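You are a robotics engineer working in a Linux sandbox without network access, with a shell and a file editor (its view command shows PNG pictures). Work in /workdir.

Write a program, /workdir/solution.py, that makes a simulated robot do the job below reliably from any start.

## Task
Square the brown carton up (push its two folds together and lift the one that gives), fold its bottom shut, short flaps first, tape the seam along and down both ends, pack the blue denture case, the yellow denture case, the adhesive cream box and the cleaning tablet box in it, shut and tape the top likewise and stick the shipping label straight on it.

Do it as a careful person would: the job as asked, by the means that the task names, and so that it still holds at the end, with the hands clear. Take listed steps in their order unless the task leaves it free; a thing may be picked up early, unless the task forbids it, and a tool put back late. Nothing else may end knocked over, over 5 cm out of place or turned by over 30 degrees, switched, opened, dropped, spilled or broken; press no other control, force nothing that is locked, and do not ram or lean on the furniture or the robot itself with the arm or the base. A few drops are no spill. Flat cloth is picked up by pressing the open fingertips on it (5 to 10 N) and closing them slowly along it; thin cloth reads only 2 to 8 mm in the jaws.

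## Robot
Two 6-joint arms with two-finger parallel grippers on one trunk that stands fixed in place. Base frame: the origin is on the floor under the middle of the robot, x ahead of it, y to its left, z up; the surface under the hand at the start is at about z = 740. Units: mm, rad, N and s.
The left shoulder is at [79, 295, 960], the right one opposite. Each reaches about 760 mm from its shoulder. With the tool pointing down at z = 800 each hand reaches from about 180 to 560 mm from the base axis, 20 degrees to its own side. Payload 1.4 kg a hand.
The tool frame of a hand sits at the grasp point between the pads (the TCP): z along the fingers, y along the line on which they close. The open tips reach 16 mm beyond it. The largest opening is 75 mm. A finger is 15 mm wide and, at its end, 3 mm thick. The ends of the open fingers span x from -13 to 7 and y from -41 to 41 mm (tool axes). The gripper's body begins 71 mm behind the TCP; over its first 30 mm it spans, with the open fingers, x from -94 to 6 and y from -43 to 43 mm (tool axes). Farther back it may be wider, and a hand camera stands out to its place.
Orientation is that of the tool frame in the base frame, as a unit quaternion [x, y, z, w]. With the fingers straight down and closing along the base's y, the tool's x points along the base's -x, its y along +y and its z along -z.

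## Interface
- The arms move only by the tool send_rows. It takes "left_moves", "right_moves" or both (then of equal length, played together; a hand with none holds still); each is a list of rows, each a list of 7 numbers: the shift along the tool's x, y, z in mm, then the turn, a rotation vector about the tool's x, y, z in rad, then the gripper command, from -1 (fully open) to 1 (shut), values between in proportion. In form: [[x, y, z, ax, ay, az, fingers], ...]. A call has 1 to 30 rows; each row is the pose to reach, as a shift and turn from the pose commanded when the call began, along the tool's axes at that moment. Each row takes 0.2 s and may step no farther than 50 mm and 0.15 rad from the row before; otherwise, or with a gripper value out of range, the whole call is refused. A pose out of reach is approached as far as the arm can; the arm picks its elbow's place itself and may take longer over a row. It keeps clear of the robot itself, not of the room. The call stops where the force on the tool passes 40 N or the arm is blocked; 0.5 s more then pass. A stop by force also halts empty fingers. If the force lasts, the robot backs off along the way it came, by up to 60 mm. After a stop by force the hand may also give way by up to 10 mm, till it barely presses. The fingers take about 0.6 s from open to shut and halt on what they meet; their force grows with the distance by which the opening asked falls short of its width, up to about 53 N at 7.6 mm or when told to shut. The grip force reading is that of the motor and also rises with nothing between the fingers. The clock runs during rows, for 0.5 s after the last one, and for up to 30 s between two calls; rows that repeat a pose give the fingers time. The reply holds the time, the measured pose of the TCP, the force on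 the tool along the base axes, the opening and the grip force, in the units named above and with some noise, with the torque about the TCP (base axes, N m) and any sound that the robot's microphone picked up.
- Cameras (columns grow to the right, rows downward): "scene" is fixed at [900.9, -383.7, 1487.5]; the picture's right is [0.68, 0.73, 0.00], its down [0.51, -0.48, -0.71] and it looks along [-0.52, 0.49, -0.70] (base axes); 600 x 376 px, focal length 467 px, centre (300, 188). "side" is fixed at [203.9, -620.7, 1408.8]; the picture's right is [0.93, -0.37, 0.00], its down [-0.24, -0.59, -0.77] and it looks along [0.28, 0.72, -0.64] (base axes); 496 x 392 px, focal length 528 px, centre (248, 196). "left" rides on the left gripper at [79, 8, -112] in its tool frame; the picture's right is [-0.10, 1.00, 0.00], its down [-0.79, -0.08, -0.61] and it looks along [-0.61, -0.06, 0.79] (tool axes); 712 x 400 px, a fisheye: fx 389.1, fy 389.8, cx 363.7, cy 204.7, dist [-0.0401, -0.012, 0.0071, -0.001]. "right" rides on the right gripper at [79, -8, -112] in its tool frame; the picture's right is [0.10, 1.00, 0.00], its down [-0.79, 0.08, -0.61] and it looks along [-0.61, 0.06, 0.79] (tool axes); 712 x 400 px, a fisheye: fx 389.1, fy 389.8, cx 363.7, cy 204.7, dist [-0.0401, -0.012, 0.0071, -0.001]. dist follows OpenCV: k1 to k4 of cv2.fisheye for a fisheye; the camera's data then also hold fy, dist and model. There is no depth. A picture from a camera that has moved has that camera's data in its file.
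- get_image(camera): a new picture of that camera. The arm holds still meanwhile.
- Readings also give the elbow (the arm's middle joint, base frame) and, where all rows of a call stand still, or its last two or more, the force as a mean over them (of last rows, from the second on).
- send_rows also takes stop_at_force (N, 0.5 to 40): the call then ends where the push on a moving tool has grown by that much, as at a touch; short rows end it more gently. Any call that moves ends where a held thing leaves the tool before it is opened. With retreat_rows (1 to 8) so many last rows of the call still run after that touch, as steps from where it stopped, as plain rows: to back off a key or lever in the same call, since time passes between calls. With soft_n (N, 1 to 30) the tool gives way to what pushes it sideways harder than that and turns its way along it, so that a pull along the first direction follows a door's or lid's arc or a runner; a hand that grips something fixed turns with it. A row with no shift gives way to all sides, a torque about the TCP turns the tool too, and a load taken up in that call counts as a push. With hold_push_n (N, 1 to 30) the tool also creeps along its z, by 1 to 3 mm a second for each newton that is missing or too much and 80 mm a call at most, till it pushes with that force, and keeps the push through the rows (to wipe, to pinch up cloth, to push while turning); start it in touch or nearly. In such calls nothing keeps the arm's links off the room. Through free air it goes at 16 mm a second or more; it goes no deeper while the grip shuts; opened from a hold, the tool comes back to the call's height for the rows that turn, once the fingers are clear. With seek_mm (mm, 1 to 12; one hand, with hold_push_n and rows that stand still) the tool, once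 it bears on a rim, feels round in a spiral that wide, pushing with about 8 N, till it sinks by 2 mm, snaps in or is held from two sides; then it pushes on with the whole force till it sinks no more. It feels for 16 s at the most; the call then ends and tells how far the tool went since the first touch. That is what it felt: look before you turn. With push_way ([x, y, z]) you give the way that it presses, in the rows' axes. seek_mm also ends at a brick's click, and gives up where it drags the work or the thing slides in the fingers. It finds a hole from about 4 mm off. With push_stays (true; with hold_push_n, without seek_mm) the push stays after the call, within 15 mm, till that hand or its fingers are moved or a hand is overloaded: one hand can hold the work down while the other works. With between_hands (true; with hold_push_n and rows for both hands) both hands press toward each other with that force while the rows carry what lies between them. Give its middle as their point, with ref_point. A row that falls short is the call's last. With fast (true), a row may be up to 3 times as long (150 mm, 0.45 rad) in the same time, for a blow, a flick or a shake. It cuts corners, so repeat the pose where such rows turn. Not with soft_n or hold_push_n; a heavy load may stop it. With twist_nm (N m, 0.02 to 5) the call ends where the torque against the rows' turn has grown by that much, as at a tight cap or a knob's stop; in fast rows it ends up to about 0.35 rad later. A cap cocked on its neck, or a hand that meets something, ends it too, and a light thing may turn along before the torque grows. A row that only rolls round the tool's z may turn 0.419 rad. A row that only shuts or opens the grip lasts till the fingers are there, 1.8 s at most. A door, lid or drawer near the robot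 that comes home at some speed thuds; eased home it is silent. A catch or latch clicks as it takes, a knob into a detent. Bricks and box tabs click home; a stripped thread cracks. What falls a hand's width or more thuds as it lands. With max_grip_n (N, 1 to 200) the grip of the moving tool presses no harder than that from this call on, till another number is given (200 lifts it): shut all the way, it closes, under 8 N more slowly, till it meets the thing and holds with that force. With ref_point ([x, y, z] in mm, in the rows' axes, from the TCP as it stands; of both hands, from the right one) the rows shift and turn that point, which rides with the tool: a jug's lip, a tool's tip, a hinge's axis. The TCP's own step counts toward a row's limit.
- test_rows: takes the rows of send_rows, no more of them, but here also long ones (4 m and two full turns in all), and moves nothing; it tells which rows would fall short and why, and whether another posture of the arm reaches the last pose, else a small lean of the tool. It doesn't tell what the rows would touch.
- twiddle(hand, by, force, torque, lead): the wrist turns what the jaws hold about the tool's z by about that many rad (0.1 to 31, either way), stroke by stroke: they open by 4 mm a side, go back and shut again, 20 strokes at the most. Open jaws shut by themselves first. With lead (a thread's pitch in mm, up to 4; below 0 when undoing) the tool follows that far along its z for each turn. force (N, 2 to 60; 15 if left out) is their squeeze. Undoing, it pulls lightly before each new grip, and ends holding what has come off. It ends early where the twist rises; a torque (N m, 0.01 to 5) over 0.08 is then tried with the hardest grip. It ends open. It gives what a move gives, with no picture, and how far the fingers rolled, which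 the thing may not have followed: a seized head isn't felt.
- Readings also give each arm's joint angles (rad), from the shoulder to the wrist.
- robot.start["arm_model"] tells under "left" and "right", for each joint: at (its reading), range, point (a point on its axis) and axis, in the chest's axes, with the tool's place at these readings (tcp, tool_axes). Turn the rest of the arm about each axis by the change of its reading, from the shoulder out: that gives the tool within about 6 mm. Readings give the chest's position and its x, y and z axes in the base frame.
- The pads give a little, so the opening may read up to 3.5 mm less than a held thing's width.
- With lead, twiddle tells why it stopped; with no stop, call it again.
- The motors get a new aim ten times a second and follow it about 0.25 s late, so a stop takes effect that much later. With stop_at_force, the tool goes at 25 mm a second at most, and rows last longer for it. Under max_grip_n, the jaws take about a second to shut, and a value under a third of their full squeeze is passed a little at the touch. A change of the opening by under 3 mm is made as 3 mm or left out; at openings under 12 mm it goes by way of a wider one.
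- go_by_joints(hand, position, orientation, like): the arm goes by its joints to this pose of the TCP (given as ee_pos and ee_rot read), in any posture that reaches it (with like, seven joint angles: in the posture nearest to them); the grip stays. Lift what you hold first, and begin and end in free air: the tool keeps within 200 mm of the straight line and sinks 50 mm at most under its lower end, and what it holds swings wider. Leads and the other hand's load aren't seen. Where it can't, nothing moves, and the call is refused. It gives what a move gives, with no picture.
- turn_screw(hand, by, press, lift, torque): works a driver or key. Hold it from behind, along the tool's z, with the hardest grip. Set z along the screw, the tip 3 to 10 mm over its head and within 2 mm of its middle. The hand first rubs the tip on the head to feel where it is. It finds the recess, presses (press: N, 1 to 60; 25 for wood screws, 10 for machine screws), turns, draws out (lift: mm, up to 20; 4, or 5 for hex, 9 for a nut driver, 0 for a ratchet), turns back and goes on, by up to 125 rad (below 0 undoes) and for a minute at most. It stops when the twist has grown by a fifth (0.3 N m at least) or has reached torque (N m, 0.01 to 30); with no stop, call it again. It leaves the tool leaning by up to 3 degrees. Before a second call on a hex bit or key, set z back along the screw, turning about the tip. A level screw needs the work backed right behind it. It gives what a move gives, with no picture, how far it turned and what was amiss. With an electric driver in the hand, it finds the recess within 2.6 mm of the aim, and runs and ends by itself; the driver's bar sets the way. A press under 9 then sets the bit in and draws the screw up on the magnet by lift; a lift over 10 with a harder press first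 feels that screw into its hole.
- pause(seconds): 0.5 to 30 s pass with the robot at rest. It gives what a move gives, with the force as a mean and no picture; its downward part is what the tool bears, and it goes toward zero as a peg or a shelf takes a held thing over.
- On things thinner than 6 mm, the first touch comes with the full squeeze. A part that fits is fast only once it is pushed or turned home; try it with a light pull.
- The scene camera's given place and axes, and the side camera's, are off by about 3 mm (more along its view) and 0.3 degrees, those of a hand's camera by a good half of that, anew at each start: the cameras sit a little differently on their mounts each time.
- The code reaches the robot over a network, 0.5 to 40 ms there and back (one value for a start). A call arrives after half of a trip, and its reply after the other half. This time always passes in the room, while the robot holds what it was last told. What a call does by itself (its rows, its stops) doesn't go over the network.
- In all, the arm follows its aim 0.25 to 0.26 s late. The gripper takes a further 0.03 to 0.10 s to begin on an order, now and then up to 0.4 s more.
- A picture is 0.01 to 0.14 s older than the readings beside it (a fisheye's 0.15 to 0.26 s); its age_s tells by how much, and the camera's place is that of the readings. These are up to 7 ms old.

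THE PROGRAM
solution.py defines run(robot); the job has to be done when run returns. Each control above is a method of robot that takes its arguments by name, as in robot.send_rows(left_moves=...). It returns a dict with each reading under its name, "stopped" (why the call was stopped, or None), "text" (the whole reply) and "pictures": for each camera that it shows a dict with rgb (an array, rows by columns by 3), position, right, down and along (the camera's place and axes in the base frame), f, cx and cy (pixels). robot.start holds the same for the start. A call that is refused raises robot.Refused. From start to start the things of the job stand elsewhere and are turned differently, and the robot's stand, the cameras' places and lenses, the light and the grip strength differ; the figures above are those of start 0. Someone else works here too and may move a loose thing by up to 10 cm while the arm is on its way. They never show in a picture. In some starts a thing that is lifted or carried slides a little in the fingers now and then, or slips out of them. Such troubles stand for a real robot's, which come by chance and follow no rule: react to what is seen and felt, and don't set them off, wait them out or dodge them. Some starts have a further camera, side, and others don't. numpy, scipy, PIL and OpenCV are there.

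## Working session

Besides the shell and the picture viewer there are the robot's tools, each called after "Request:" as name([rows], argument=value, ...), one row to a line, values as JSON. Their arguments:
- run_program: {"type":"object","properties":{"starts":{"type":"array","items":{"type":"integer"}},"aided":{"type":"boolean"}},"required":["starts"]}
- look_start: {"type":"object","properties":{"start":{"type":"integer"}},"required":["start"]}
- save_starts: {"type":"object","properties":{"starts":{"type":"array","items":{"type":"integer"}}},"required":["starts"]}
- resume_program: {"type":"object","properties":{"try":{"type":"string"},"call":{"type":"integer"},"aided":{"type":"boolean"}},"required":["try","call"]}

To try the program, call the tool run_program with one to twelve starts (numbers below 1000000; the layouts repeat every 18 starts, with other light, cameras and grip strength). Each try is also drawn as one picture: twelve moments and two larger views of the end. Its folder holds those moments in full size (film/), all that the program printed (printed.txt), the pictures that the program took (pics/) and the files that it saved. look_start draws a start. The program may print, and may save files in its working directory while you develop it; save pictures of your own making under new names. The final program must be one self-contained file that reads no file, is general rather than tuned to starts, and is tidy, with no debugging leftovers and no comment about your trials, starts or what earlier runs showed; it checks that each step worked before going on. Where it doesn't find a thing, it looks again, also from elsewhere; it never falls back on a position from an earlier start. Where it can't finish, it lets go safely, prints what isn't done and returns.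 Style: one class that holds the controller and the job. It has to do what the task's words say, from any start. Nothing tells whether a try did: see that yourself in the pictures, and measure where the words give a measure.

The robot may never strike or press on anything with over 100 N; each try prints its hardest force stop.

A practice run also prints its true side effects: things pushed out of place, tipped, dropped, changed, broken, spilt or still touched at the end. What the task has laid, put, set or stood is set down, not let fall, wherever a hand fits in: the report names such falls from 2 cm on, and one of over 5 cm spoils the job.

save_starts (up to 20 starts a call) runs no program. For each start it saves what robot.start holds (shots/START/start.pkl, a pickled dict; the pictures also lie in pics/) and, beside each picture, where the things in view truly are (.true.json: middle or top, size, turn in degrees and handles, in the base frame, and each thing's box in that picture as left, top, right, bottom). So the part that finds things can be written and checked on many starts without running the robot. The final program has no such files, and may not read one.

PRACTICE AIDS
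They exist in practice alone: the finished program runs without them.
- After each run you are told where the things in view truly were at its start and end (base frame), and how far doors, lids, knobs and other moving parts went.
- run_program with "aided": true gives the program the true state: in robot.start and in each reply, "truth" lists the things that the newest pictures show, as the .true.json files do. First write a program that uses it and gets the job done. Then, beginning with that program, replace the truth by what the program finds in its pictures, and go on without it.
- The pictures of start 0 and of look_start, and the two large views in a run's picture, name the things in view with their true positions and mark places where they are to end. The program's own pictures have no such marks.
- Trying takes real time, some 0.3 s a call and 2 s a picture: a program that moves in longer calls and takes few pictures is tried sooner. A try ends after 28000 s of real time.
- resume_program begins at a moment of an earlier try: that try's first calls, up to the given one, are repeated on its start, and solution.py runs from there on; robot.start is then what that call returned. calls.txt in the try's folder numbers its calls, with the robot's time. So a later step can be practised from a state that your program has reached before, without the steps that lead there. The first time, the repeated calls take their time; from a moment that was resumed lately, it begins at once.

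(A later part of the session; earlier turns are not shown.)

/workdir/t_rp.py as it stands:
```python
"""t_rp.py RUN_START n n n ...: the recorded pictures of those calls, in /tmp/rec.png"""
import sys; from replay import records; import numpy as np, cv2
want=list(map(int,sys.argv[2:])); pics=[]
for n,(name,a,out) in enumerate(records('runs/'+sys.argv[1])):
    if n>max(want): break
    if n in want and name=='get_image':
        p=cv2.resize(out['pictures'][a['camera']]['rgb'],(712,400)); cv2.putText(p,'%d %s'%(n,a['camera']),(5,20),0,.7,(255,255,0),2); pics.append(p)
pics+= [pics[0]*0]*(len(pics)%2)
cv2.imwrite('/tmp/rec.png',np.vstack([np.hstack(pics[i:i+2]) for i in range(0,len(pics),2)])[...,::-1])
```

```bash
cd /workdir && cat f/30_look.py; cat /tmp/replay110.txt
```

```text
    # Seeing

    def lens(self, hand, q, error):
        place, axes = self.mount[hand]
        return within(true_pose(hand, q, error), (place + error[11:14], spin(error[14:]) @ axes))

    def view(self, camera):
        """The camera's latest picture at its true pose, with the arms marked as hiding what is behind them."""
        view = view_of(camera, self.now["pictures"][camera])
        if camera in HANDS:
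            read = solve(camera, within(view["pose"], inverse(self.mount[camera])))[0]
            view["angles"] = read + self.link_angles(camera) - self.angles(camera)
            view["pose"] = self.lens(camera, view["angles"], self.error[camera])
            finger = FINGER_RIM + (0, self.now[camera + "_opening"] / 2, 0)
            for rim in finger, finger * (1, -1, 1), PALM_RIM:
                cover_hull(view, self.point(camera, rim))
            view["clear nearby"] = view["clear"].copy()
        else:
            view["pose"] = shifted(view["pose"], self.offset[camera])
        for hand in HANDS:
            centres, radii, _ = self.spheres(hand, self.pose(hand), self.now[hand + "_opening"])
            own = 2 * len(FINGER) + len(PALM)
            shown = slice(own, own + len(self.carried[hand])) if hand == camera else slice(None)
            cover_spheres(view, centres[0, shown], radii[shown] + 7)
        self.keep(view)  #DEV
        return view

    def look(self, *cameras):
        self.call("pause", seconds=0.5)
        TRUTH.clear()  #DEV
        views = []
        for camera in cameras or (*HANDS, *self.offset):
            self.call("get_image", camera=camera)
            views.append(self.view(camera))
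        return views

    def balance(self, views):
        """Finds each camera's grey from how it shows the flat carton."""
        points = within(self.bench, (vec(*np.mgrid[-170:130:8, -220:220:8], 10).reshape(-1, 3), EYE))[0]
        for camera in {view["camera"] for view in views}:
            seen = [colour(view, to_pixels(view, points)) for view in views if view["camera"] == camera]
            rgb = np.vstack(seen + [np.tile(70 * CARD, (9, 1))])
            red, green, blue = rgb.T
            brown = (red > blue + 30) & (red > 1.25 * blue) & (red < 2.1 * blue) & (red < 1.35 * green)
            self.grey[camera] = np.median(rgb[brown], 0) / CARD

    def hiding(self, name):
        """The boxes that may hide the thing, with what is in and on the carton."""
        load = [within(within(self.at["carton"], pose), HULLS[other][-1]) for other, pose in self.load.items()]
        return self.room(name) + [grown(box, 4) for box in load]

    def sight(self, view, points, hiding):
        """The colours at those points, and whether they are in plain view."""
        pixels, rays, grey = to_pixels(view, points), points - view["pose"][0], self.grey[view["camera"]]
        unhidden = [entry(view["pose"][0], rays, box) > 1 for box in hiding]
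        plain = np.all([sample(view["clear"], pixels) > 0.99, *unhidden], 0)
        return np.minimum(colour(view, pixels) / grey, 250 / grey.max()), plain

    def find(self, name, model, views):
        """The place and turn at which the thing's colour best fills its outline and no more, as seen from above."""
        boxes, room = model(0, 0, np.arange(0, 360, 10)), self.hiding(name)
        top = max(np.max(box[0][..., 2] + apply(abs(box[1]), box[2])[..., 2]) for box in boxes)
        grid = within(self.bench, (vec(*np.mgrid[-270:401:5, -470:471:5], top - TABLE - 3), EYE))[0]
        votes, count = -0.3, 0.6
        for view in views:
            rgb, plain = self.sight(view, grid.reshape(-1, 3), room)
            votes, count = votes + plain * likeness(rgb, name), count + plain
        chart, near = np.float32(votes / count).reshape(grid.shape[:2]), vec(*np.mgrid[-210:211:5, -210:211:5], 0)
        masks = np.float32(meeting(1e5 * EZ, near.reshape(-1, 3) - 1e5 * EZ, boxes)).reshape(-1, *near.shape[:2])
        rings = [cv2.dilate(mask, None, iterations=3) - mask for mask in masks]
        filled = np.array([cv2.filter2D(chart, -1, mask / mask.sum() - 0.6 * ring / ring.sum())
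                           for mask, ring in zip(masks, rings)])
        k, i, j = np.argwhere(filled == filled[:, 20:-20, 20:-20].max())[0]
        return *grid[i, j, :2], wrap(10 * k + heading(self.bench[1][:, 0]))

    def fit(self, name, model, guess, spans, views, hiding=None):
        """The model's parameters at which its boxes best cover the thing's colour, and how well they do."""
        guess, spans, chance = vec(*guess), vec(*spans), np.random.default_rng(0)
        best, hiding = guess, self.hiding(name) if hiding is None else hiding

        def samples(reach, blur=4, count=2400):
            boxes = model(*(best + reach * spans * chance.uniform(-1, 1, (count // len(model(*best)), len(best)))).T)
            shares = chance.uniform(-2, 2, (len(boxes), count // len(boxes), 3)).clip(-1, 1)
            points = np.vstack([box[0] + apply(box[1], share * box[2]) for box, share in zip(boxes, shares)])
            points += chance.normal(0, blur, points.shape)
            for view in views:
                rgb, plain = self.sight(view, points, hiding)
                if plain.sum() > 9:
                    eye, worth = view["pose"][0], 1 if view["camera"] in HANDS else 0.5
                    yield eye, points[plain] - eye, worth * likeness(rgb[plain], name)

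        for reach in 1, 1, 0.5, 0.25, 0.12, 0.06:
            seen = list(samples(reach))
            for step in reach * np.diag(spans)[spans > 0]:
                tried = best + np.linspace(-1, 1, 9)[:, None] * step
                boxes = model(*tried.T)
                cover = sum(meeting(eye, rays, boxes) @ like for eye, rays, like in seen)
                best = tried[np.argmax(cover - 8 * size((tried - guess) / (spans + 1e-9)) ** 2)]
        boxes = [shifted(box, 2 * CORNERS) for box in model(*best)]
        seen = [(meeting(eye, rays, boxes).mean(0), like) for eye, rays, like in samples(0, 9)]
        inside, outside = (sum(like[hit == side].sum() for hit, like in seen)
                           / (30 + sum(abs(like[hit == side]).sum() for hit, like in seen)) for side in (1, 0))
        return best, (inside - outside) / 2

    def find_bench(self, views, near, span):
        """Finds the bench by its edges, and with it what stands round it."""
        def score(x, y, yaw):
            bench, total = level(x, y, yaw), 0
            for view, (rim, across) in itertools.product(views, BENCH_RIMS):
                pixels = [to_pixels(view, within(bench, (rim + side * width * across, EYE))[0]) for side in (-1, 1)]
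                step = np.subtract(*(np.log(colour(view, side) + 10) for side in pixels))
                contrast = np.clip(5 * step - 4 * step.mean(-1, keepdims=True), -0.3, 0.3)
                plain = least(*(sample(view["clear"], side) for side in pixels))
                total = total + size(times(plain, contrast).mean(-2))
            return total

        for width, reach in (20, span), (7, (20, 20, 4)):
            near = search(score, *zip(np.subtract(near, reach), np.add(near, reach)))[0]
        self.bench = level(*near)
        self.things.update({name: [within(self.bench, box)] for name, box in FURNITURE.items()})
        self.balance(views)
        return near

    def watch(self, hand, target, *avoid, far=400):
        """Brings a free hand to its own side, clear of those spheres, with its camera on the target."""
        room = self.room()
        others = [(centres, radii + 15) for centres, radii in map(all_of, (self.standing(OTHER[hand]), *avoid))]

        def score(away, *lean):
            pose = aimed(target, away, leaning(*lean))
            off = size(within(pose, (LENS, EYE))[0] - target - far * vec(-0.35, 0.5 * SIDE[hand], 0.8))
            gap = self.gaps(self.spheres(hand, pose, 75), room, others)
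            return (least(gap, 45) - off / 8 - abs(lean[2]) / 10)[:, 0]

        (away, *lean), _ = search(score, (far - 60, far + 200), (-30, 70), (-60, 60), (-120, 120), crowd=48)
        say("watch", hand, vec(away, *lean), search.best) if search.best < 15 else 0  #DEV
        self.travel(hand, aimed(target, away, leaning(*lean)), 75)

    def survey(self, hand):
        """Pictures of the table from postures that differ as much as they can."""
        low, high = (-40, -200, 270, -50, -70, -180), (160, 240, 420, 80, 70, 180)
        u, v, far, *lean = np.random.default_rng(0).uniform(low, high, (5000, 6)).T
        poses = aimed(within(self.bench, (vec(u, v, 0), EYE))[0], far, leaning(*lean), 28)
        free = np.flatnonzero(self.gaps(self.spheres(hand, poses), self.room(), [self.standing(OTHER[hand])]) > 35)
        q, chosen, views = motor_angles(hand, poses, self.error[hand])[0], [free[0]], []
        while len(chosen) < 14:
            chosen.append(free[size((q[free, None] - q[chosen]) * (2, 2, 2, 1.5, 1.5, 1)).min(1).argmax()])
        while chosen:
            nearest = chosen.pop(abs(q[chosen] - self.angles(hand)).max(1).argmin())
            self.travel(hand, row(poses, nearest), 0)
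            views += self.look(hand)
        return views

    def calibrate(self, views):
        """Finds the arms' errors, and the wrist's play in each view, at which the rays to the same spots meet best."""
        pairs, q = matches(views), np.reshape([view["angles"] for view in views], (2, -1, 6))

        def lenses(shares):
            poses = []
            for hand, angles, share in zip(HANDS, q.copy(), shares.reshape(2, -1)):
                self.error[hand] = arm_error(hand, self.home[hand], share[:len(USUAL_ERROR)])
                angles[:, 3:] += 0.12 * share[len(USUAL_ERROR):].reshape(-1, 3)
                poses.append(self.lens(hand, angles, self.error[hand]))
            return joined(*poses)

        steps = np.eye(2 * len(USUAL_ERROR) + 3 * len(views))
        shares = np.zeros(len(steps))
        for blur in 25, 12, 6, 3, 1.5, 0.8, 0.8:
            miss, likely = crossing(*lenses(shares), pairs)
            weight = likely / (blur + miss ** 2 / blur)
            changes = np.array([crossing(*lenses(shares + step / 1000), pairs)[0] - miss for step in steps])
            slopes = changes * 1000 * weight
            shares -= np.linalg.solve(slopes @ slopes.T + steps, slopes @ (miss * weight) + shares)
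        for view, *pose in zip(views, *lenses(shares)):
            view["pose"] = pose
        say("pairs", len(pairs), (likely & (abs(miss) < 1.5)).sum(), "%.2f" % np.median(abs(miss[likely & (abs(miss) < 3)])))  #DEV
```

```bash
cd /workdir && python3 t_rec.py 110_start391 901 929 | cut -c1-170; ls runs/110_start391/film; cat f/35_find.py
```

```text
901 1397.4 send_ {'left_': 19} ('l', [287.3, 237.0, 1016.8], [3.1, -0.1, 2.8], 75.0, 0.1) 
902 1401.3 send_ {'right': 17} ('r', [369.1, -190.9, 826.2], [-2.1, -0.8, 0.4], 56.0, 0.0) 
903 1402.3 pause {'secon': 0.5} 
904 image right
905 1406.0 send_ {'left_': 15} ('l', [273.1, 237.5, 980.1], [0.1, -0.8, 0.8], 75.0, 0.0) 
906 1406.7 send_ {'right': 1} ('r', [370.0, -190.6, 821.6], [0.2, -1.7, 1.3], 56.0, 0.1) 
907 1407.4 send_ {'right': 1} ('r', [368.5, -191.7, 803.7], [0.6, -0.2, 2.3], 56.0, 0.1) 
908 1408.1 send_ {'right': 1} ('r', [371.6, -192.6, 789.5], [0.2, 0.4, 1.0], 56.0, 0.0) 
909 1409.6 send_ {'right': 5} ('r', [370.8, -193.9, 768.1], [-0.7, 1.1, 1.8], 56.0, 0.0) 
910 1410.3 send_ {'right': 1} ('r', [368.5, -196.5, 763.7], [-0.6, 0.2, 1.3], 56.0, 0.0) 
911 1413.7 send_ {'right': 5, 'max_g': 12} ('r', [370.1, -196.7, 763.8], [-0.7, 0.6, 1.2], 29.2, 12.3) 
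912 1416.0 send_ {'right': 9} ('r', [368.5, -196.8, 827.5], [0.4, 0.7, -2.8], 29.2, 12.3) 
913 1421.0 send_ {'right': 16} ('r', [335.4, 86.4, 965.5], [-4.1, -6.1, -3.4], 29.2, 12.6) 
914 1421.7 send_ {'right': 1} ('r', [336.2, 86.8, 966.4], [-4.1, -5.6, -4.1], 29.2, 12.4) 
915 1422.4 send_ {'right': 1} ('r', [336.8, 87.7, 967.0], [-4.3, -6.0, -3.8], 29.2, 12.5) 
916 1423.1 send_ {'right': 1} ('r', [345.4, 89.5, 938.8], [5.6, 8.4, 1.4], 29.2, 12.4) 
917 1423.8 send_ {'right': 1} ('r', [353.8, 91.5, 912.1], [1.9, 3.0, 1.4], 29.2, 12.2) 
918 1426.3 send_ {'right': 10} ('r', [372.5, 102.4, 834.3], [-3.1, -0.7, 0.9], 29.0, 12.4) 
919 1427.0 send_ {'right': 1} ('r', [373.8, 101.7, 827.5], [-2.3, 0.0, 0.7], 29.0, 12.0) 
920 1428.7 send_ {'right': 5} ('r', [374.3, 101.9, 827.7], [-0.6, 0.5, 0.6], 38.0, 0.1) 
921 1432.4 send_ {'right': 16} ('r', [341.7, 84.8, 967.3], [-3.4, -5.8, -2.6], 38.0, 0.1) 
922 1434.1 send_ {'right': 5, 'max_g': 200} ('r', [341.7, 84.8, 967.6], [-2.0, -2.0, -1.7], 46.0, 0.1) 
923 1436.7 send_ {'right': 10} ('r', [313.8, -20.6, 1010.0], [6.3, 3.1, 2.1], 75.0, 0.1) 
924 1438.1 send_ {'left_': 4} ('l', [304.6, 222.0, 969.2], [-2.6, 0.4, -1.2], 75.0, 0.0) 
925 1439.1 pause {'secon': 0.5} 
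926 image left
927 image right
928 image scene
929 image side
00_0s.png
01_159s.png
02_625s.png
03_879s.png
04_1155s.png
05_1439s.png
06_1702s.png
07_1953s.png
08_2067s.png
09_2173s.png
10_2303s.png
11_2422s.png

    def get_bearings(self):
        """Looks the table over, learns from the pictures how the arms are off, and finds everything."""
        self.things, views = {}, self.look(*HANDS, "scene")
        self.balance(views)
        x, y, yaw = self.find("carton", flat_panels, views)
        flat = self.fit("carton", flat_panels, (x, y, wrap(yaw, 180)), (25, 25, 8), views)[0]
        bench = self.find_bench(views, flat + (24, 14, -5), (35, 40, 20))
        self.things["clutter"], views = [within(self.bench, (vec(100, 0, 0), EYE, vec(260, 420, 80)))], []
        for hand in HANDS:
            self.watch(OTHER[hand], self.on_top(0, -230 * SIDE[hand]))
            views += self.survey(hand)
        self.calibrate(views)
        self.goal = {hand: self.pose(hand) for hand in HANDS}
        self.watch("right", self.on_top(0, -230))
        del self.things["clutter"]
        fixed = self.look(*self.offset)
        self.balance(views + fixed)
        flat, quality = self.fit("carton", flat_panels, flat, (35, 35, 8), views)
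        say("flat q%d" % (100 * quality))  #DEV
        if quality < FAINT:
            raise RuntimeError("the carton isn't found")
        for view in fixed:
            seen, quality = self.fit("carton", flat_panels, flat, (20, 20, 0), [view])
            self.offset[view["camera"]] = (flat - seen) * (quality > SEEN and size(flat - seen) < 25)
            say("offset", view["camera"], flat - seen, "%.2f" % quality)  #DEV
        self.find_bench(views[::2], bench, (35, 40, 12))
        TRUTH.update(EVER)  #DEV
        unseen = [name for name in ("label", "gun", *GOODS) if not self.spot(name, views)]
        self.carton_home = level(*flat)
        self.put_carton(lying(self.carton_home, 2))
        self.judge("carton", 1)  #DEV
        for name in unseen:
            with contextlib.suppress(RuntimeError):
                self.seek(name)

    def on_top(self, u, v):
        return self.bench[0] + self.bench[1] @ vec(u, v, 0)

    def on_bench(self, spheres):
        """How far the spheres stay behind the table's near edge."""
        return ((spheres[0] - self.bench[0]) @ self.bench[1][:, 0]).min((-1, -2)) - BENCH_EDGE

    def best_fit(self, name, model, guesses, spans, views):
        """The first good fit near one of the guesses or, failing that, wherever the thing shows best."""
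        anywhere = ((*self.find(name, lambda *place: model(*place, *guess[3:]), views), *guess[3:])
                    for guess in guesses)
        fits = []
        for guess in itertools.chain(guesses, anywhere):
            fits.append(self.fit(name, model, guess, spans, views))
            if fits[-1][1] > WELL_SEEN and len(fits) >= len(guesses):
                break
        return max(fits, key=lambda found: found[1])

    def spot(self, name, views):
        """Notes where a loose thing lies; tells whether it is seen."""
        def pose(x, y, yaw):
            return level(x, y, yaw, TABLE + SHAPES[name][1])

        def model(*place):
            return shape(name, pose(*place))

        known, spans = placing(self.at.get(name, self.bench)), (15, 15, 60 if name in GOODS else 20)
        (x, y, yaw), quality = self.best_fit(name, model, [known], spans, views)
        if name in GOODS:
            crosswise, better = self.fit(name, model, (x, y, yaw + 90), (25, 25, 20), views)
            if better > quality + 0.04:
                (x, y, yaw), quality = crosswise, better
        if quality > GLIMPSED or name not in self.at:
            self.put(name, pose(x, y, known[2] + wrap(yaw - known[2], 360 if name == "gun" else 180)))
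        self.judge(name, quality)  #DEV
        return quality > GLIMPSED

    def spot_carton(self, views):
        """Notes how the carton stands or lies, with its shear and its upper flaps; tells whether it is seen."""
        states = [(self.at["carton"], self.shear), *self.maybe]
        stances = np.array([pose[1] for pose, _ in states])
        ends = vec(*(49 + 70 * cos(flaps.min()) for flaps in (self.lower, self.upper))).clip(51)

        def pose(x, y, yaw, state, shear):
            axes = stances[np.int32(state)]
            half = vec(98.5, 3.5 + 70 * cos(shear), ends[np.int32(axes[..., 2, 2] < 0)])
            return vec(x, y, TABLE + (abs(axes[..., 2, :]) * half).sum(-1)), turn(EZ, wrap(yaw, 180)) @ axes

        def model(*state):
            return panels(pose(*state[:5]), state[4], state[5:], self.lower)

        guesses = [(*place[:2], 0, state, shear, *self.upper) for state, ((place, _), shear) in enumerate(states)]
        spans = 25, 25, 12, 0, 20, *[25 * (stances[0, 2, 2] > 0.9)] * 4
        found, quality = self.best_fit("carton", model, guesses, spans, views)
        if quality > SEEN:
            self.shear, self.maybe = found[4] if found[4] > -82 else -88, []
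            self.put_carton(pose(*found[:4], self.shear), found[5:])
        self.judge("carton", quality)  #DEV
        return quality > SEEN

    def seek(self, name):
        """Looks for the thing with the free hands, where it is expected and then over the whole table."""
        free = [hand for hand in HANDS if not self.push[hand][0].any() and not self.held[hand]]
        for target, far in (self.at[name][0], 400), *((self.on_top(60, v), 500) for v in (0, -200, 200)):
            for hand in sorted(free, key=lambda hand: SIDE[hand] * (self.goal[hand][0] - target)[1]):
                self.watch(hand, target, far=far)
            views = self.look()
            if self.spot_carton(views) if name == "carton" else self.spot(name, views):
                return views
        raise RuntimeError(f"the {name} isn't found")

    def approach(self, name, plan):
        """Brings a hand to the start of a plan for a loose thing, anew if that has moved.
        Gives the plan, with its path set by a last look."""
        for _ in range(5):
            before, (hand, opening, path, *rest) = self.at[name], plan()
            self.make_way(hand, path)
            self.travel(hand, row(path, 0), opening)
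            if not self.spot(name, self.look(hand)) or apart(before, self.at[name]) >= 16:
                self.seek(name)
            if apart(before, self.at[name]) < 16:
                if apart(self.goal[hand], row(path, 0)) > 5:
                    self.travel(hand, row(path, 0), opening)
                return hand, within(self.at[name], within(inverse(before), path)), *rest
        raise RuntimeError(f"the {name} doesn't stay in its place")

    def insist(self, attempt, done, trouble, tries=3):
        """Makes the attempt and looks at the carton, until it is done."""
        while not done():
            if not tries:
                raise RuntimeError(trouble)
            self.stage(trouble)  #DEV
            attempt()
            self.seek("carton")
            tries -= 1

    def check_grip(self, *hands):
        if min(self.now[hand + "_opening"] for hand in hands) < 1.2:
            raise RuntimeError("a flap isn't in the jaws")
```

View /tmp/rec.png

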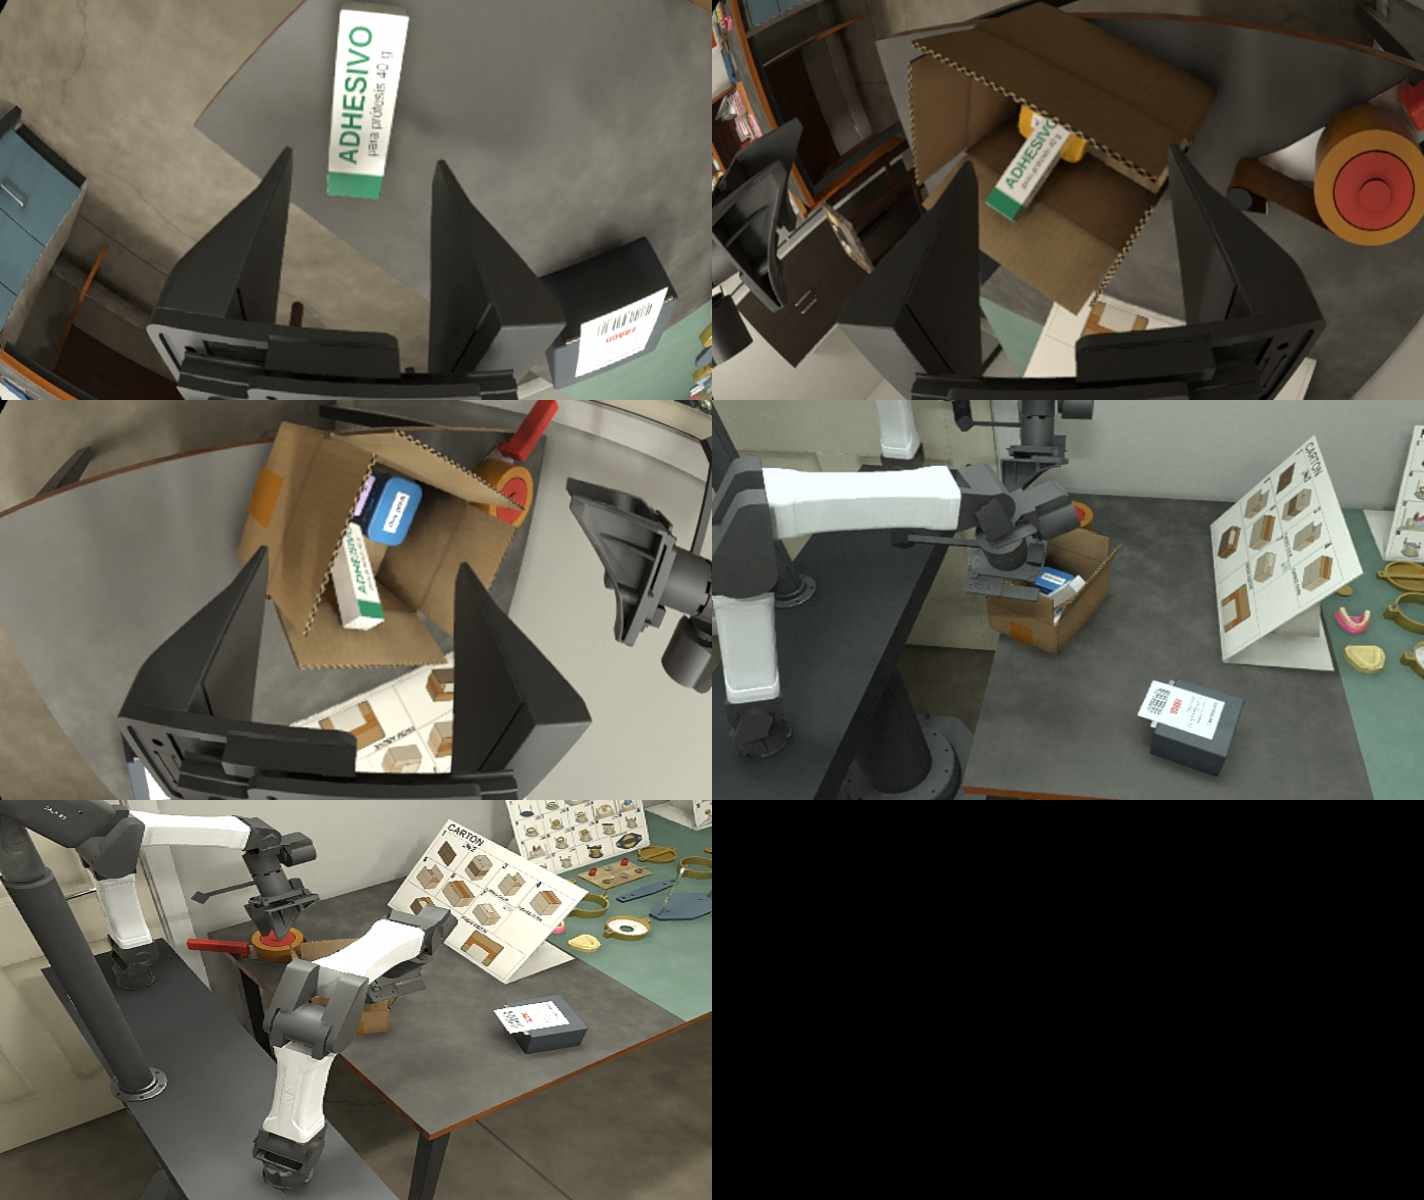

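```bash
cd /workdir && python3 t_rp.py 110_start385 378 410 412 413 438 450 ; cat /tmp/replay110.txt; grep -h "left the tool" runs/10[0-9]_*/dbg.txt runs/09*/dbg.txt | wc -l; grep -l "left the tool" runs/10[0-9]_*/dbg.txt runs/09*/dbg.txt | wc -l;  ls runs/10[0-9]_*/dbg.txt runs/09*/dbg.txt | wc -l
```

```text
25
19
117
```

View /tmp/rec.png

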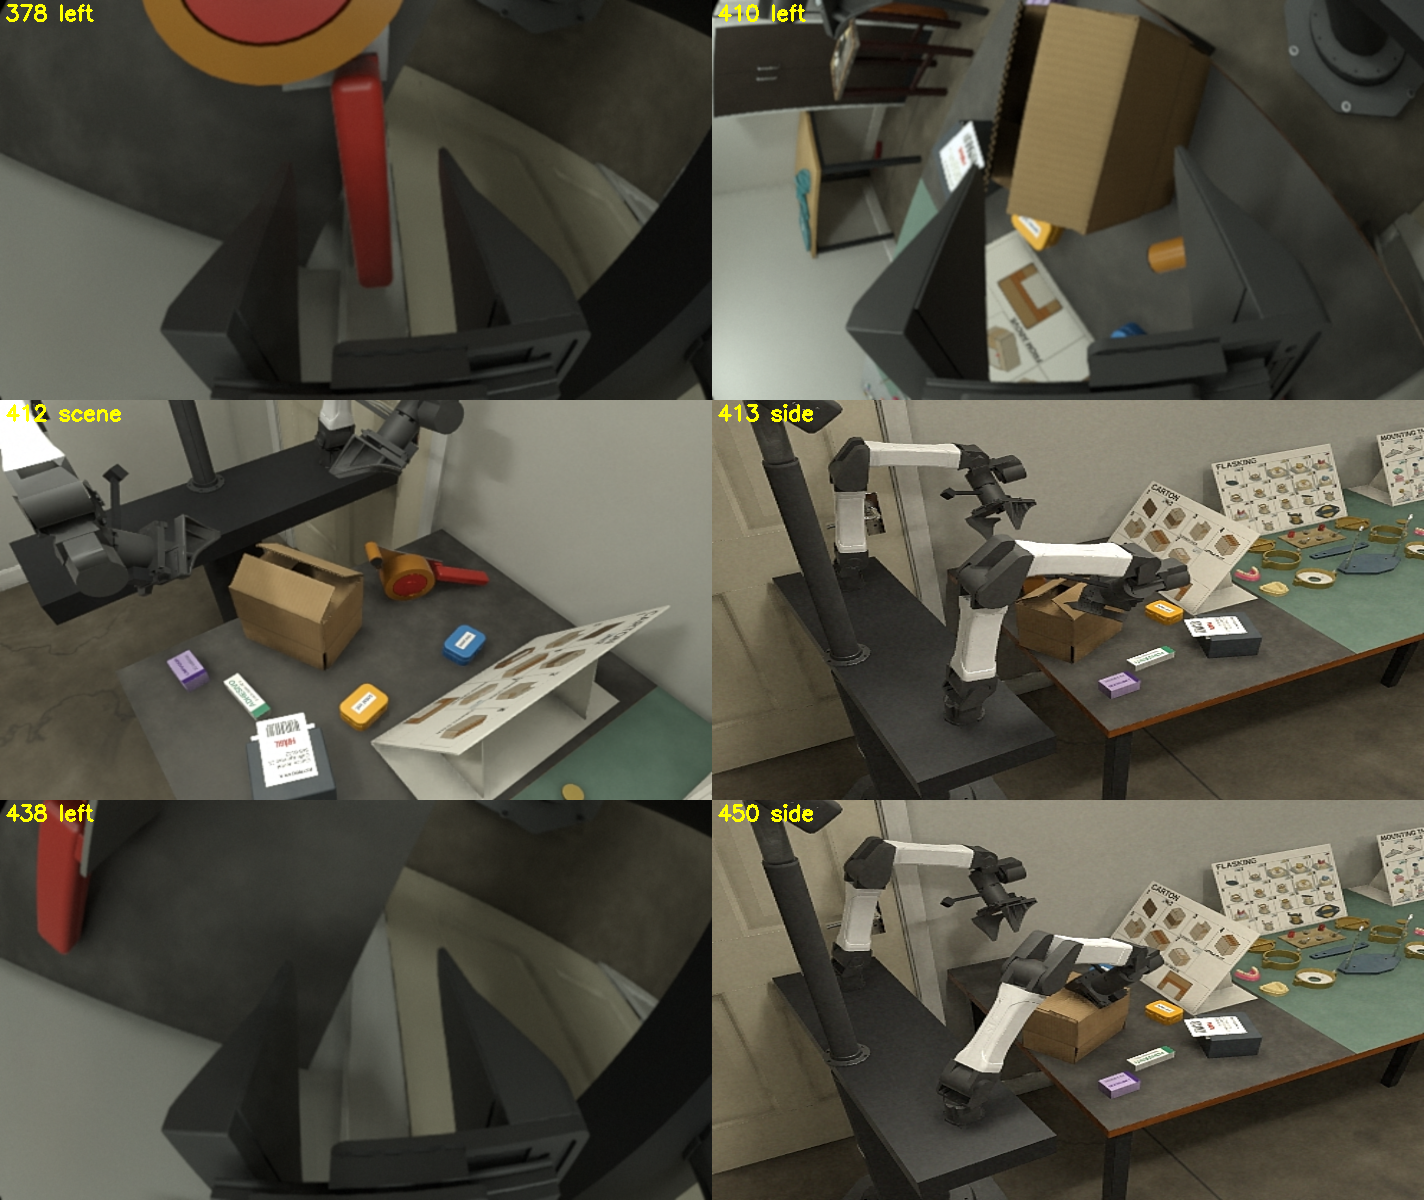

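```bash
cd /workdir && for f in $(grep -l "left the tool" runs/10[0-9]_*/dbg.txt runs/09*/dbg.txt); do awk -v f=$f '/^STAGE/{s=$0} /left the tool/{print substr(f,6,13), "|", s, "|", substr($0,1,45), "| prev:", substr(p,1,40)} {p=$0}' $f; done; echo; grep -c REGRIP runs/10[0-9]_*/dbg.txt | grep -v ":0" | wc -l;  ls runs/10[0-9]_*/dbg.txt | wc -l; grep -h "  held" runs/10[0-9]_*/dbg.txt | awk '{printf "%s ", $5}' | tr ' ' '\n' | sort -n | awk '{printf "%s ", $1}'
```

```text
100_start285/ | STAGE 331 497s take gun | TEXT 341 stopped (left hand): the held thing  | prev: TEXT 340 stopped in row 1 (left hand): t
107_start315/ | STAGE 882 1338s take gun | TEXT 891 stopped in row 1 (left hand): the he | prev: 890 at gun |l [-44. -15. -24.] e [ 0.  2
107_start321/ | STAGE 339 508s take gun | TEXT 350 stopped in row 3 (left hand): the he | prev: 347 at gun |l [-44. -16. -22.] e [0. 0. 
107_start321/ | STAGE 634 926s adhesive cream box | TEXT 645 stopped in row 9 (right hand): the h | prev: width 29.2
108_start349/ | STAGE 575 838s the carton doesn't get to its place | TEXT 602 stopped in row 8 (left hand): the he | prev: width 63.6
108_start351/ | STAGE 902 1346s take gun | TEXT 912 stopped in row 3 (left hand): the he | prev: 910 at gun |l [-43. -16. -23.] e [1. 0. 
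108_start352/ | STAGE 552 809s the carton doesn't get to its place | TEXT 580 stopped in row 8 (right hand): the h | prev: width 47.9
109_start363/ | STAGE 716 1043s the carton doesn't get to its place | TEXT 745 stopped in row 8 (left hand): the he | prev: width 29.2
109_start363/ | STAGE 763 1111s adhesive cream box | TEXT 774 stopped in row 9 (left hand): the he | prev: width 29.3
090_start103/ | STAGE 930 1439s tape | TEXT 1029 heard: rip, snap stopped in row 2 ( | prev: MOVED 1029 yellow stone cast [28.  0.  0
090_start107/ | STAGE 706 1051s the carton doesn't get to its place | TEXT 734 stopped in row 6 (left hand): the he | prev: width 61.4
090_start90/d | STAGE 618 983s yellow denture case | TEXT 628 stopped in row 8 (left hand): the he | prev: width 60.7
090_start90/d | STAGE 678 1097s yellow denture case | TEXT 690 stopped in row 8 (left hand): the he | prev: width 57.8
090_start90/d | STAGE 708 1144s yellow denture case | TEXT 720 stopped in row 9 (left hand): the he | prev: width 57.9
090_start92/d | STAGE 575 886s yellow denture case | TEXT 586 stopped in row 5 (left hand): the he | prev: width 62.9
091_start103/ | STAGE 540 836s the carton doesn't get to its place | TEXT 568 stopped in row 9 (left hand): the he | prev: width 64.4
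091_start103/ | STAGE 702 1155s the carton doesn't get to its place | TEXT 731 stopped in row 5 (left hand): the he | prev: width 44.1
091_start93/d | STAGE 515 768s blue denture case | TEXT 526 stopped in row 9 (left hand): the he | prev: width 57.8
097_start158/ | STAGE 813 1216s take gun | TEXT 824 stopped (left hand): the held thing  | prev: TEXT 823 stopped in row 1 (left hand): t
097_start165/ | STAGE 285 443s long flaps | TEXT 332 stopped in row 5 (right hand): the h | prev: 330 push 97 bbf=39 btf=3 Fbf=24 lbf=85 l
098_start166/ | STAGE 540 792s cleaning tablet box | TEXT 551 stopped in row 8 (right hand): the h | prev: width 44.0
098_start166/ | STAGE 648 983s the carton doesn't get to its place | TEXT 676 stopped in row 5 (left hand): the he | prev: width 65.5
098_start170/ | STAGE 603 905s adhesive cream box | TEXT 614 stopped in row 9 (right hand): the h | prev: width 28.9
099_start258/ | STAGE 596 896s adhesive cream box | TEXT 608 stopped in row 6 (right hand): the h | prev: width 29.2
099_start265/ | STAGE 550 805s yellow denture case | TEXT 560 stopped in row 8 (left hand): the he | prev: width 62.0

2
41
-8.9 -7.9 -4.4 -4.2 -4.2 -4.1 -3.4 -1.6 -0.8 -0.4 -0.3 -0.3 -0.2 -0.2 -0.1 -0.1 -0.1 -0.1 -0.1 0 0 0.0 0.0 0.0 0.0 0.1 0.1 0.1 0.1 0.1 0.1 0.1 0.1 0.1 0.1 0.2 0.2 0.2 0.2 0.2 0.2 0.2 0.2 0.3 0.3 0.3 0.3 0.3 0.3 0.4 0.4 0.4 0.4 0.4 0.5 0.5 0.5 0.5 0.5 0.6 0.6 0.6 0.6 0.7 0.7 0.7 0.8 0.8 0.8 0.8 0.8 0.8 0.8 0.8 0.8 0.9 0.9 0.9 0.9 1.0 1.0 1.0 1.0 1.0 1.1 1.1 1.1 1.1 1.2 1.2 1.3 1.4 
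```

```bash
cd /workdir; ps aux | grep replay | head -3; cat /tmp/replay110.txt; ./g.sh 110 391 | grep -v " push \| hoist \| tape |\| down |" | tail -45 | cut -c1-150; cat m.sh; cat f/dev0.py f/dev1.py | head -150
```

```text
agent     8090  0.0  0.0   4320  2640 ?        S    02:23   0:00 grep replay
 held 1487 1 q55 -0.3 true x -1.4 roller 0.0
 seen 1487 carton q69
swing 6
 held 1519 -0.2 q55 0.3 true x -1.4 roller 0.0
 seen 1519 carton q70
swing 4
STAGE 1544 2136s TROUBLE the tape doesn't stick
 seen 1565 carton q88
 seen 1565 gun q96
STAGE 1565 2173s the long flaps don't stay folded
STAGE 1565 2173s long flaps
station [426.1 44.2 25.4 0 20.1 29.3 0.2] 67.7
 [35 35 35 35] [0] [0]
long [75.8 -60.1 -29 0 11.8] -0.5
BLOCKED 1569 25.9
1570 gripped |r [-44 -15 89] e [1 4 3] 2 F [0 -1 -4]
1573 set |r [-40 -34 89] e [4 -3 13] 3 F [-4 3 -9]
second [0 0 -0.3 -55 -5.6 -12.9] 17.5
BLOCKED 1576 47.5
1576 outside |l [-1 42 115] e [-1 5 47] 3 F [2 0 -24] |r [-40 -34 89] e [5 -2 12] 3 F [-4 3 -8]
1590 both |l [-3 6 89] e [-3 -12 44] 5 F [2 2 -29] |r [-44 -20 148] e [0 3 -1] 0 F [1 0 0]
 seen 1598 carton q94
STAGE 1598 2223s hold
1614 hold |r [14 17 46] e [-1 1 0] 1 F [1 0 -10]
 seen 1620 carton q85
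STAGE 1620 2241s take gun
 seen 1623 gun q94
1628 at gun |l [-45 -16 -22] e [-1 0 1] 0 F [0 0 1]
STAGE 1637 2266s tape
 held 1645 3 q53 0.3 true x -1.4 roller 0.0
 seen 1645 carton q79
swing 4
 held 1677 0.4 q54 -0.1 true x -1.4 roller 0.0
 seen 1677 carton q79
swing 4
 held 1709 0.4 q54 0.2 true x -1.4 roller 0.0
 seen 1709 carton q77
swing 4
STAGE 1734 2348s TROUBLE the tape doesn't stick
STAGE 1748 2375s FAILED the tape doesn't stick
STAGE 1748 2375s return gun
 seen 1752 gun q94
1757 at gun |l [-63 -16 -17] e [1 0 0] 0 F [0 0 0]
 seen 1782 gun q95
STAGE 1782 2421s END
#!/bin/bash
# dev build: m.sh exp.py [run call]   (with run and call, b.restore() takes up the controller's state of that moment)
cd /workdir; cat f/0*.py f/dev0.py f/1*.py f/2*.py f/dev1.py f/[3-8]*.py "$1" > solution.py 2>/dev/null
[ -n "$2" ] && python3 - "$2" "$3" >> solution.py <<'PY'
import pickle, sys, glob
f = open(glob.glob('runs/%s*/states.pkl' % sys.argv[1])[0], 'rb')
while True:
    n, state = pickle.load(f)
    if n == int(sys.argv[2]):
        print("\nSAVED =", repr(state)); break
PY
python3 -m py_compile solution.py


import pickle
np.set_printoptions(precision=1, suppress=True, linewidth=200)
DBG = open("dbg.txt", "w")
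EVER = {}
NOSIDE = 0
TRUTH, LOG, STATES = {}, [], open("states.pkl", "wb")


def say(*a):
    print(*[round(float(k), 1) if isinstance(k, (float, np.floating)) else k for k in a], file=DBG, flush=True)


def true_frame(T):
    """Full pose from the truth: z toward the bottom flaps, and the shear."""
    shear = next((T[n]["now"] - 90 for n in ("left wall", "right wall") if n in T), 0)
    names = [n for w, s in (("left wall", "left"), ("brown carton", "front"), ("right wall", "right"), ("back wall", "back")) for n in (w, s + " bottom flap", s + " top flap")]
    ang = lambda k: [T[n]["now"] if n in T else 0 for n in names[k::3]]
    boxes = panels((np.zeros(3), EYE), shear, ang(1), ang(2))
    A, B = (np.array(v, float) for v in zip(*[(box[0], T[n]["centre"]) for n, box in zip(names, boxes) if n in T]))
    R = Rotation.align_vectors(B - B.mean(0), A - A.mean(0))[0].as_matrix()
    return (B.mean(0) - R @ A.mean(0), R), shear, vec(*ang(1)), vec(*ang(2)), size((A - A.mean(0)) @ R.T - B + B.mean(0)).max()


def carton_error(T, pose, shear, upper):
    true, s, up, low, bad = true_frame(T)
    if true[1][:, 2] @ pose[1][:, 2] < 0:
        true, s, up = (true[0], true[1] @ turn(EX, 180)), -s, low[[0, 3, 2, 1]]
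    if true[1][:, 0] @ pose[1][:, 0] < 0:
        true, up = (true[0], true[1] @ turn(EZ, 180)), up[[2, 3, 0, 1]]
    return [true[0].round(), round(heading(true[1][:, 0])), "err", (pose[0] - true[0]).round(), spun(pose[1] @ true[1].T).round(), "shear", s, "%+d" % round(shear - s), "flaps", up.round(), (upper - up).round()] + ["STALE"] * int(bad > 6)

    def noted(self, name, arguments):
        self.calls = getattr(self, "calls", 0) + 1
        pickle.dump((self.calls, pickle.dumps({"was": {k: v for k, v in self.now.items() if k not in ("pictures", "text")}, **{k: v for k, v in vars(self).items() if k not in ("robot", "now", "views", "was") and not callable(v)}})), STATES)
        STATES.flush()
        for t in self.now.get("truth") or []:
            old = EVER.get(t["name"])
            if old and size(vec(*t["centre"]) - old["centre"]) > 12 and "label" not in t["name"].split()[1:] and "door" not in t["name"] and not any(n and n in t["name"] for n in (*self.held.values(), *self.load)) \
                    and ("carton" not in t["name"] or min(size(self.reading(h)[0] - t["centre"]) for h in HANDS) > 230 and name != "get_image"):
                say("MOVED", self.calls, t["name"], vec(*t["centre"]) - old["centre"], round(t["yaw"] - old["yaw"]), [round(size(self.reading(h)[0] - old["centre"])) for h in HANDS])
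            TRUTH[t["name"].replace("brown carton ", "")] = EVER[t["name"].replace("brown carton ", "")] = t
        extra = [l for l in self.now["text"].split("\n") if l and not l.startswith(("time", "left_", "right_", "chest", "left joints", "right joints", "stops so far", "hardest press", "head pan"))]
        if extra == ["heard: rip"]:
            print("rip%d" % self.calls, end=" ", file=DBG, flush=True)
        elif extra and name != "get_image":
            say("TEXT", self.calls, *extra)

    def show(self, tag="", hands="", ref=None):
        T = {t["name"].replace("brown carton ", ""): t for t in self.now.get("truth") or []}
        out = [self.calls, tag] + ["".join(w[0] for w in n.split()).replace("f", "F", n.startswith("front")) + "=%d" % t["now"] for n, t in sorted(T.items())
                                   if "now" in t and "door" not in n and "back wall" != n != "right wall" and abs(t["now"]) > 1.5]
        if "inside" in T:
            out += [T["inside"]["top"], "%d" % T["inside"]["yaw"]]
        elif ref is not None:
            out += [((vec(*T[n]["centre"]) - ref[0]) @ ref[1]).round() for n in ("back wall", "brown carton") if n in T][:1]
        if "brown carton" in T:
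            out += ["t%d" % T["brown carton"]["tilt"]]
        for h in HANDS:
            if h[0] in hands:
                p, R = self.pose(h)
                spot = self.push[h][1]
                G = EYE if ref is None else ref[1]
                out += ["|" + h[0], ((self.point(h, spot) - (0 if ref is None else ref[0])) @ G).round() + 0, "e", ((self.point(h, spot) - within(self.goal[h], (spot, EYE))[0]) @ G).round() + 0,
                        round(size(spun(R @ self.goal[h][1].T))), "F", (self.felt(h, spot) @ G).round() + 0]
        say(*out)

    def peek(self, *cameras):
        for camera in cameras or ("side", "scene"):
            if camera in self.robot.start["pictures"] or camera != "side" or True:
                try:
                    self.call("get_image", camera=camera)
                except self.robot.Refused:
                    pass

    def stage(self, text):
        say("STAGE", getattr(self, "calls", 0), "%ds" % self.now["time"], text)

    def restore(self):
        vars(self).update(pickle.loads(SAVED))

    def lab(self, tag, ref):
        self.peek("side", "right")
        t = TRUTH.get("shipping label")
        if t: say("   label", (vec(*t["centre"]) - ref[0]) @ ref[1], wrap(t["yaw"] - heading(ref[1][:, 0]), 90), {k: v for k, v in t.items() if k in ("tilt", "foot_top_z", "size")})
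        self.show(tag, "r", ref)

    def keep(self, view):
        if type(self.robot).__name__ == "Fake": return
        with open("views.pkl", "ab") as f:
            pickle.dump({**{k: v for k, v in view.items() if k not in ("planes", "rgb", "clear", "clear nearby")}, "png": cv2.imencode(".png", view["rgb"])[1], "clear": cv2.imencode(".png", view["clear"])[1],
                         "call": getattr(self, "calls", 0), "truth": self.now.get("truth")}, f)

    def judge(self, name, quality):
        T, out = TRUTH, []
        try:
            if name == "flat":
                f = T["front bottom flap"]; v = unit(vec(*f["axis"]) * (1, 1, 0)); u = np.cross(v, EZ); c = vec(*f["pivot"]) + 48 * u - 70 * v
                out = [placing(self.at["carton"]) - vec(*c[:2], heading(u))]
            elif name == "carton":
                out = carton_error(T, self.at["carton"], self.shear, self.upper)
            else:
                t = T[{"label": "shipping label", "gun": "red tape gun"}.get(name, name)]
                e = placing(self.at[name]) - vec(*t["centre"][:2], t["yaw"]); e[2] = wrap(e[2], 90); out = [e]
        except (KeyError, ValueError) as e:
            pass
        say("  seen", self.calls if hasattr(self, "calls") else 0, name[:6], "q%d" % (100 * quality), *out)

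    def felt(self, hand, spot=TIP):
        q, w = self.angles(hand), np.array([0.35, 1.0, 0.8, 0.09, 0.1, 0.08])
        torque = STIFFNESS * self.lag(hand)
        torque = torque - self.torque(hand, q, self.weight[hand]) - friction(q, torque) * self.drag[hand]
        return np.linalg.lstsq(jacobian(hand, q, spot)[:, :3] / w[:, None], torque / w, rcond=None)[0]
```

```bash
cd /workdir && cat lib.py | head -60; cat r.sh; cat f/10_see.py | head -90; grep -n "SEEN\b.*=\|GLIMPSED.*=" f/*.py | head -3; cat /tmp/replay110.txt
```

```text
"""Loads the dev build for offline tests."""
import sys, subprocess, json
import fake
import solution as S
from solution import *
S.DBG = sys.stdout
def packer(s=5):
    return Packer(fake.Fake(s))
def views(run):
    import glob, pickle
    f, out = open(glob.glob('runs/%s/views.pkl' % run)[0], 'rb'), []
    try:
        while True:
            v = pickle.load(f); v['rgb'] = cv2.imdecode(v.pop('png'), 1); v['clear'] = cv2.imdecode(v['clear'], 0)
            v['planes'] = cv2.split(sharpened(v['rgb'])); out.append(v)
            v['T'] = {t['name'].replace('brown carton ', ''): t for t in v.pop('truth') or []}
    except EOFError:
        return out
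def draw(v, boxes=(), scale=1):
    im = cv2.resize((v['rgb'] * (0.55 + 0.45 * v['clear'][..., None]) + (1 - v['clear'][..., None]) * vec(0, 0, 50)).astype(np.uint8), None, fx=scale, fy=scale, interpolation=cv2.INTER_CUBIC)
    for box in boxes:
        C = within(box[:2], (CORNERS * box[2], EYE))[0]
        for i in range(8):
            for k in (1, 2, 4):
                if not i & k: cv2.polylines(im, [(((to_pixels(v, np.linspace(C[i], C[i | k], 9)) + .5) * scale - .5).clip(-3000, 3000) * 8).astype(np.int32)], False, (0, 255, 0), 1, cv2.LINE_AA, 3)
    return im
def states(run):
    import glob, pickle
    f, out = open(glob.glob('runs/%s*/states.pkl' % run)[0], 'rb'), {}
    try:
        while True:
            n, s = pickle.load(f); out[n] = pickle.loads(s)
    except EOFError:
        return out
def truth(s):
    import glob
    T = {}
    for f in glob.glob('shots/%d/pics/*.true.json' % s):
        t = json.load(open(f))
        for x in (t if isinstance(t, list) else t['things']): T[x['name'].replace('brown carton ', '')] = x
    return T
def flat_of(T):
    f = T['front bottom flap']; v = vec(*f['axis']) * (1, 1, 0); v = unit(v); u = np.cross(v, EZ); c = vec(*f['pivot']) + 48 * u - 70 * v; c[2] = 740
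    return c, turn(EZ, heading(u))
def layout(s):
    import pickle
    b = packer(s); T = truth(s); flat = flat_of(T); b.bench = pickle.load(open('bench.pkl', 'rb'))[s]
    for n in GOODS: b.put(n, (vec(*T[n]['centre']), turn(EZ, T[n]['yaw'])))
    L = T['shipping label']; R = turn(EZ, L['yaw']); d = R[:, 1] * np.sign(R[:, 1] @ flat[1][:, 0])
    b.put('label', (vec(*L['centre']), turn(EZ, heading(d))))
    g = T.get('red tape gun'); b.put('gun', (vec(*g['centre']), turn(EZ, g['yaw'])) if g else within(b.bench, (vec(45, 282, 29), turn(EZ, 5))))
    b.things.update({n: [within(b.bench, x)] for n, x in FURNITURE.items()})
    b.put_carton(lying(flat, 2))
    return b
def shot(s):
    import pickle
    return pickle.load(open('shots/%d/start.pkl' % s, 'rb'))
def sheet(ims, cols, path='v/a.png', scale=1):
    h, w = max(i.shape[0] for i in ims), max(i.shape[1] for i in ims); out = np.zeros((h * -(-len(ims) // cols), w * cols, 3), np.uint8)
    for k, i in enumerate(ims): out[k // cols * h:k // cols * h + i.shape[0], k % cols * w:k % cols * w + i.shape[1]] = i
#!/bin/bash
# r.sh first last [run call] : dev build of the job's steps first..last-1
cd /workdir; ./m.sh x1.py $3 $4; echo "FIRST, LAST = $1, $2" >> solution.py


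# Colours as ranges: the least and most hue, the least and most saturation, the least brightness, and their worth.
WHITE, STICKER = (-99, 399, -1, 0.16, 2.1, 1), (-99, 399, -1, 0.2, 1.5, 0)
COLOURS = {
    "carton": [(20, 46, 0.25, 0.5, 0.2, 1), (20, 60, 0.4, 2, 0.2, 0)],
    "gun": [(-15, 14, 0.42, 2, 0.3, 1)],
    "tape": [(15, 44, 0.55, 2, 0.7, 1), (10, 44, 0.1, 2, 1.9, 1)],
    "label": [WHITE],
    "blue denture case": [(195, 230, 0.36, 2, 0.3, 1), (198, 228, 0.15, 2, 1.5, 1), STICKER],
    "yellow denture case": [(34, 62, 0.52, 2, 0.5, 1), (30, 62, 0.8, 2, 0.4, 1), (44, 66, 0.22, 2, 2.2, 1), STICKER],
    "cleaning tablet box": [(236, 330, 0.11, 2, 0.2, 1), (244, 325, 0.03, 2, 2.3, 1), STICKER],
    "adhesive cream box": [WHITE, (110, 185, 0.12, 2, 1, 1)],
}
CARD = vec(2.36, 2, 1.5)  # the carton's red, green and blue, in shares of grey
FAINT, GLIMPSED, SEEN, WELL_SEEN = 0.4, 0.55, 0.7, 0.85  # qualities of a fit
# A finger's and the palm's corners, as the hand's own camera sees them.
FINGER_PROFILE = (7, 16, 3), (-5, 16, 3), (7, -45, 26), (7, -62, 26), (-55, -42, 26), (-97, -56, 26)
FINGER_RIM = np.array([(x, y, z) for x, z, thick in FINGER_PROFILE for y in (-1, thick)])
PALM_RIM = np.array([(x, y, z) for x in (-97, 6) for y in range(-45, 46, 10) for z in (-64, -88)])
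LENS = vec(79, 0, -112)


def aimed(target, far, axes, off=25):
    """The tool's pose at which its camera has the target that far away, and that far off the fingers' line."""
    return tool_at(target, axes, LENS + times(far, vec(-sin(off), 0, cos(off))))


def camera_pose(picture):
    return vec(*picture["position"]), vec(*(picture[axis] for axis in ("right", "down", "along")))


def sharpened(rgb):
    """The picture with each pixel on the light or the dark side of an edge, not between."""
    rgb = np.float32(cv2.GaussianBlur(rgb, (0, 0), 0.8))
    light, dark = cv2.dilate(rgb, None), cv2.erode(rgb, None)
    return np.uint8(np.where((2 * rgb - light - dark).sum(-1, keepdims=True) > 0, light, dark))


def view_of(camera, picture):
    rgb = np.asarray(picture["rgb"])
    return dict(camera=camera, rgb=rgb, planes=cv2.split(sharpened(rgb)), clear=np.ones(rgb.shape[:2], np.uint8),
                pose=camera_pose(picture), focal=vec(picture["f"], picture.get("fy", picture["f"])),
                centre=vec(picture["cx"], picture["cy"]), bend=picture.get("dist"))


def to_pixels(view, points):
    local = (points - view["pose"][0]) @ view["pose"][1]
    off = size(local[..., :2]) + 1e-9
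    angle = np.minimum(np.arctan2(off, local[..., 2]), 1.5)
    out = np.tan(angle) if view["bend"] is None else angle * np.polyval([*view["bend"][::-1], 1], angle ** 2)
    return view["centre"] + view["focal"] * times(out / off, local[..., :2])


def to_rays(view, pixels):
    """The pixels' directions in the camera's axes."""
    flat = (pixels - view["centre"]) / view["focal"]
    out = size(flat) + 1e-9
    angle = np.arctan(out)
    for _ in range(0 if view["bend"] is None else 6):
        angle = out / np.polyval([*view["bend"][::-1], 1], angle ** 2)
    return np.concatenate([times(np.sin(angle) / out, flat), np.cos(angle)[..., None]], -1)


def sample(image, pixels):
    return ndimage.map_coordinates(image, [pixels[..., 1], pixels[..., 0]], np.float32, order=1)


def colour(view, pixels):
    return np.stack([sample(plane, pixels) for plane in view["planes"]], -1)


def cover_hull(view, points):
    hull = cv2.convexHull(to_pixels(view, points).astype(np.int32))
    cv2.polylines(cv2.fillConvexPoly(view["clear"], hull, 0), [hull], True, 0, 9)


def cover_spheres(view, centres, radii):
    radii = view["focal"][0] * 1.1 * np.minimum(radii / size(centres - view["pose"][0]), 1)
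    for centre, radius in zip(to_pixels(view, centres).astype(int).tolist(), radii):
        cv2.circle(view["clear"], centre, int(radius), 0, -1)


def likeness(rgb, name):
    """From -1 to 1, how much these colours, in shares of grey, are that thing's."""
    hsv = cv2.cvtColor(np.float32(rgb).reshape(1, -1, 3), cv2.COLOR_RGB2HSV).reshape(rgb.shape)
    hue, saturation, brightness = (hsv[..., 0] + 40) % 360 - 40, hsv[..., 1], hsv[..., 2]
    margins = [least((hue - first) / 4, (last - hue) / 4, (saturation - pale) / 0.04, (deep - saturation) / 0.04,
                     (brightness / dark - 1) / 0.15, worth) for first, last, pale, deep, dark, worth in COLOURS[name]]
    return np.max(margins, 0).clip(-1)
f/10_see.py:16:FAINT, GLIMPSED, SEEN, WELL_SEEN = 0.4, 0.55, 0.7, 0.85  # qualities of a fit
f/35_find.py:51:            if fits[-1][1] > WELL_SEEN and len(fits) >= len(guesses):
```

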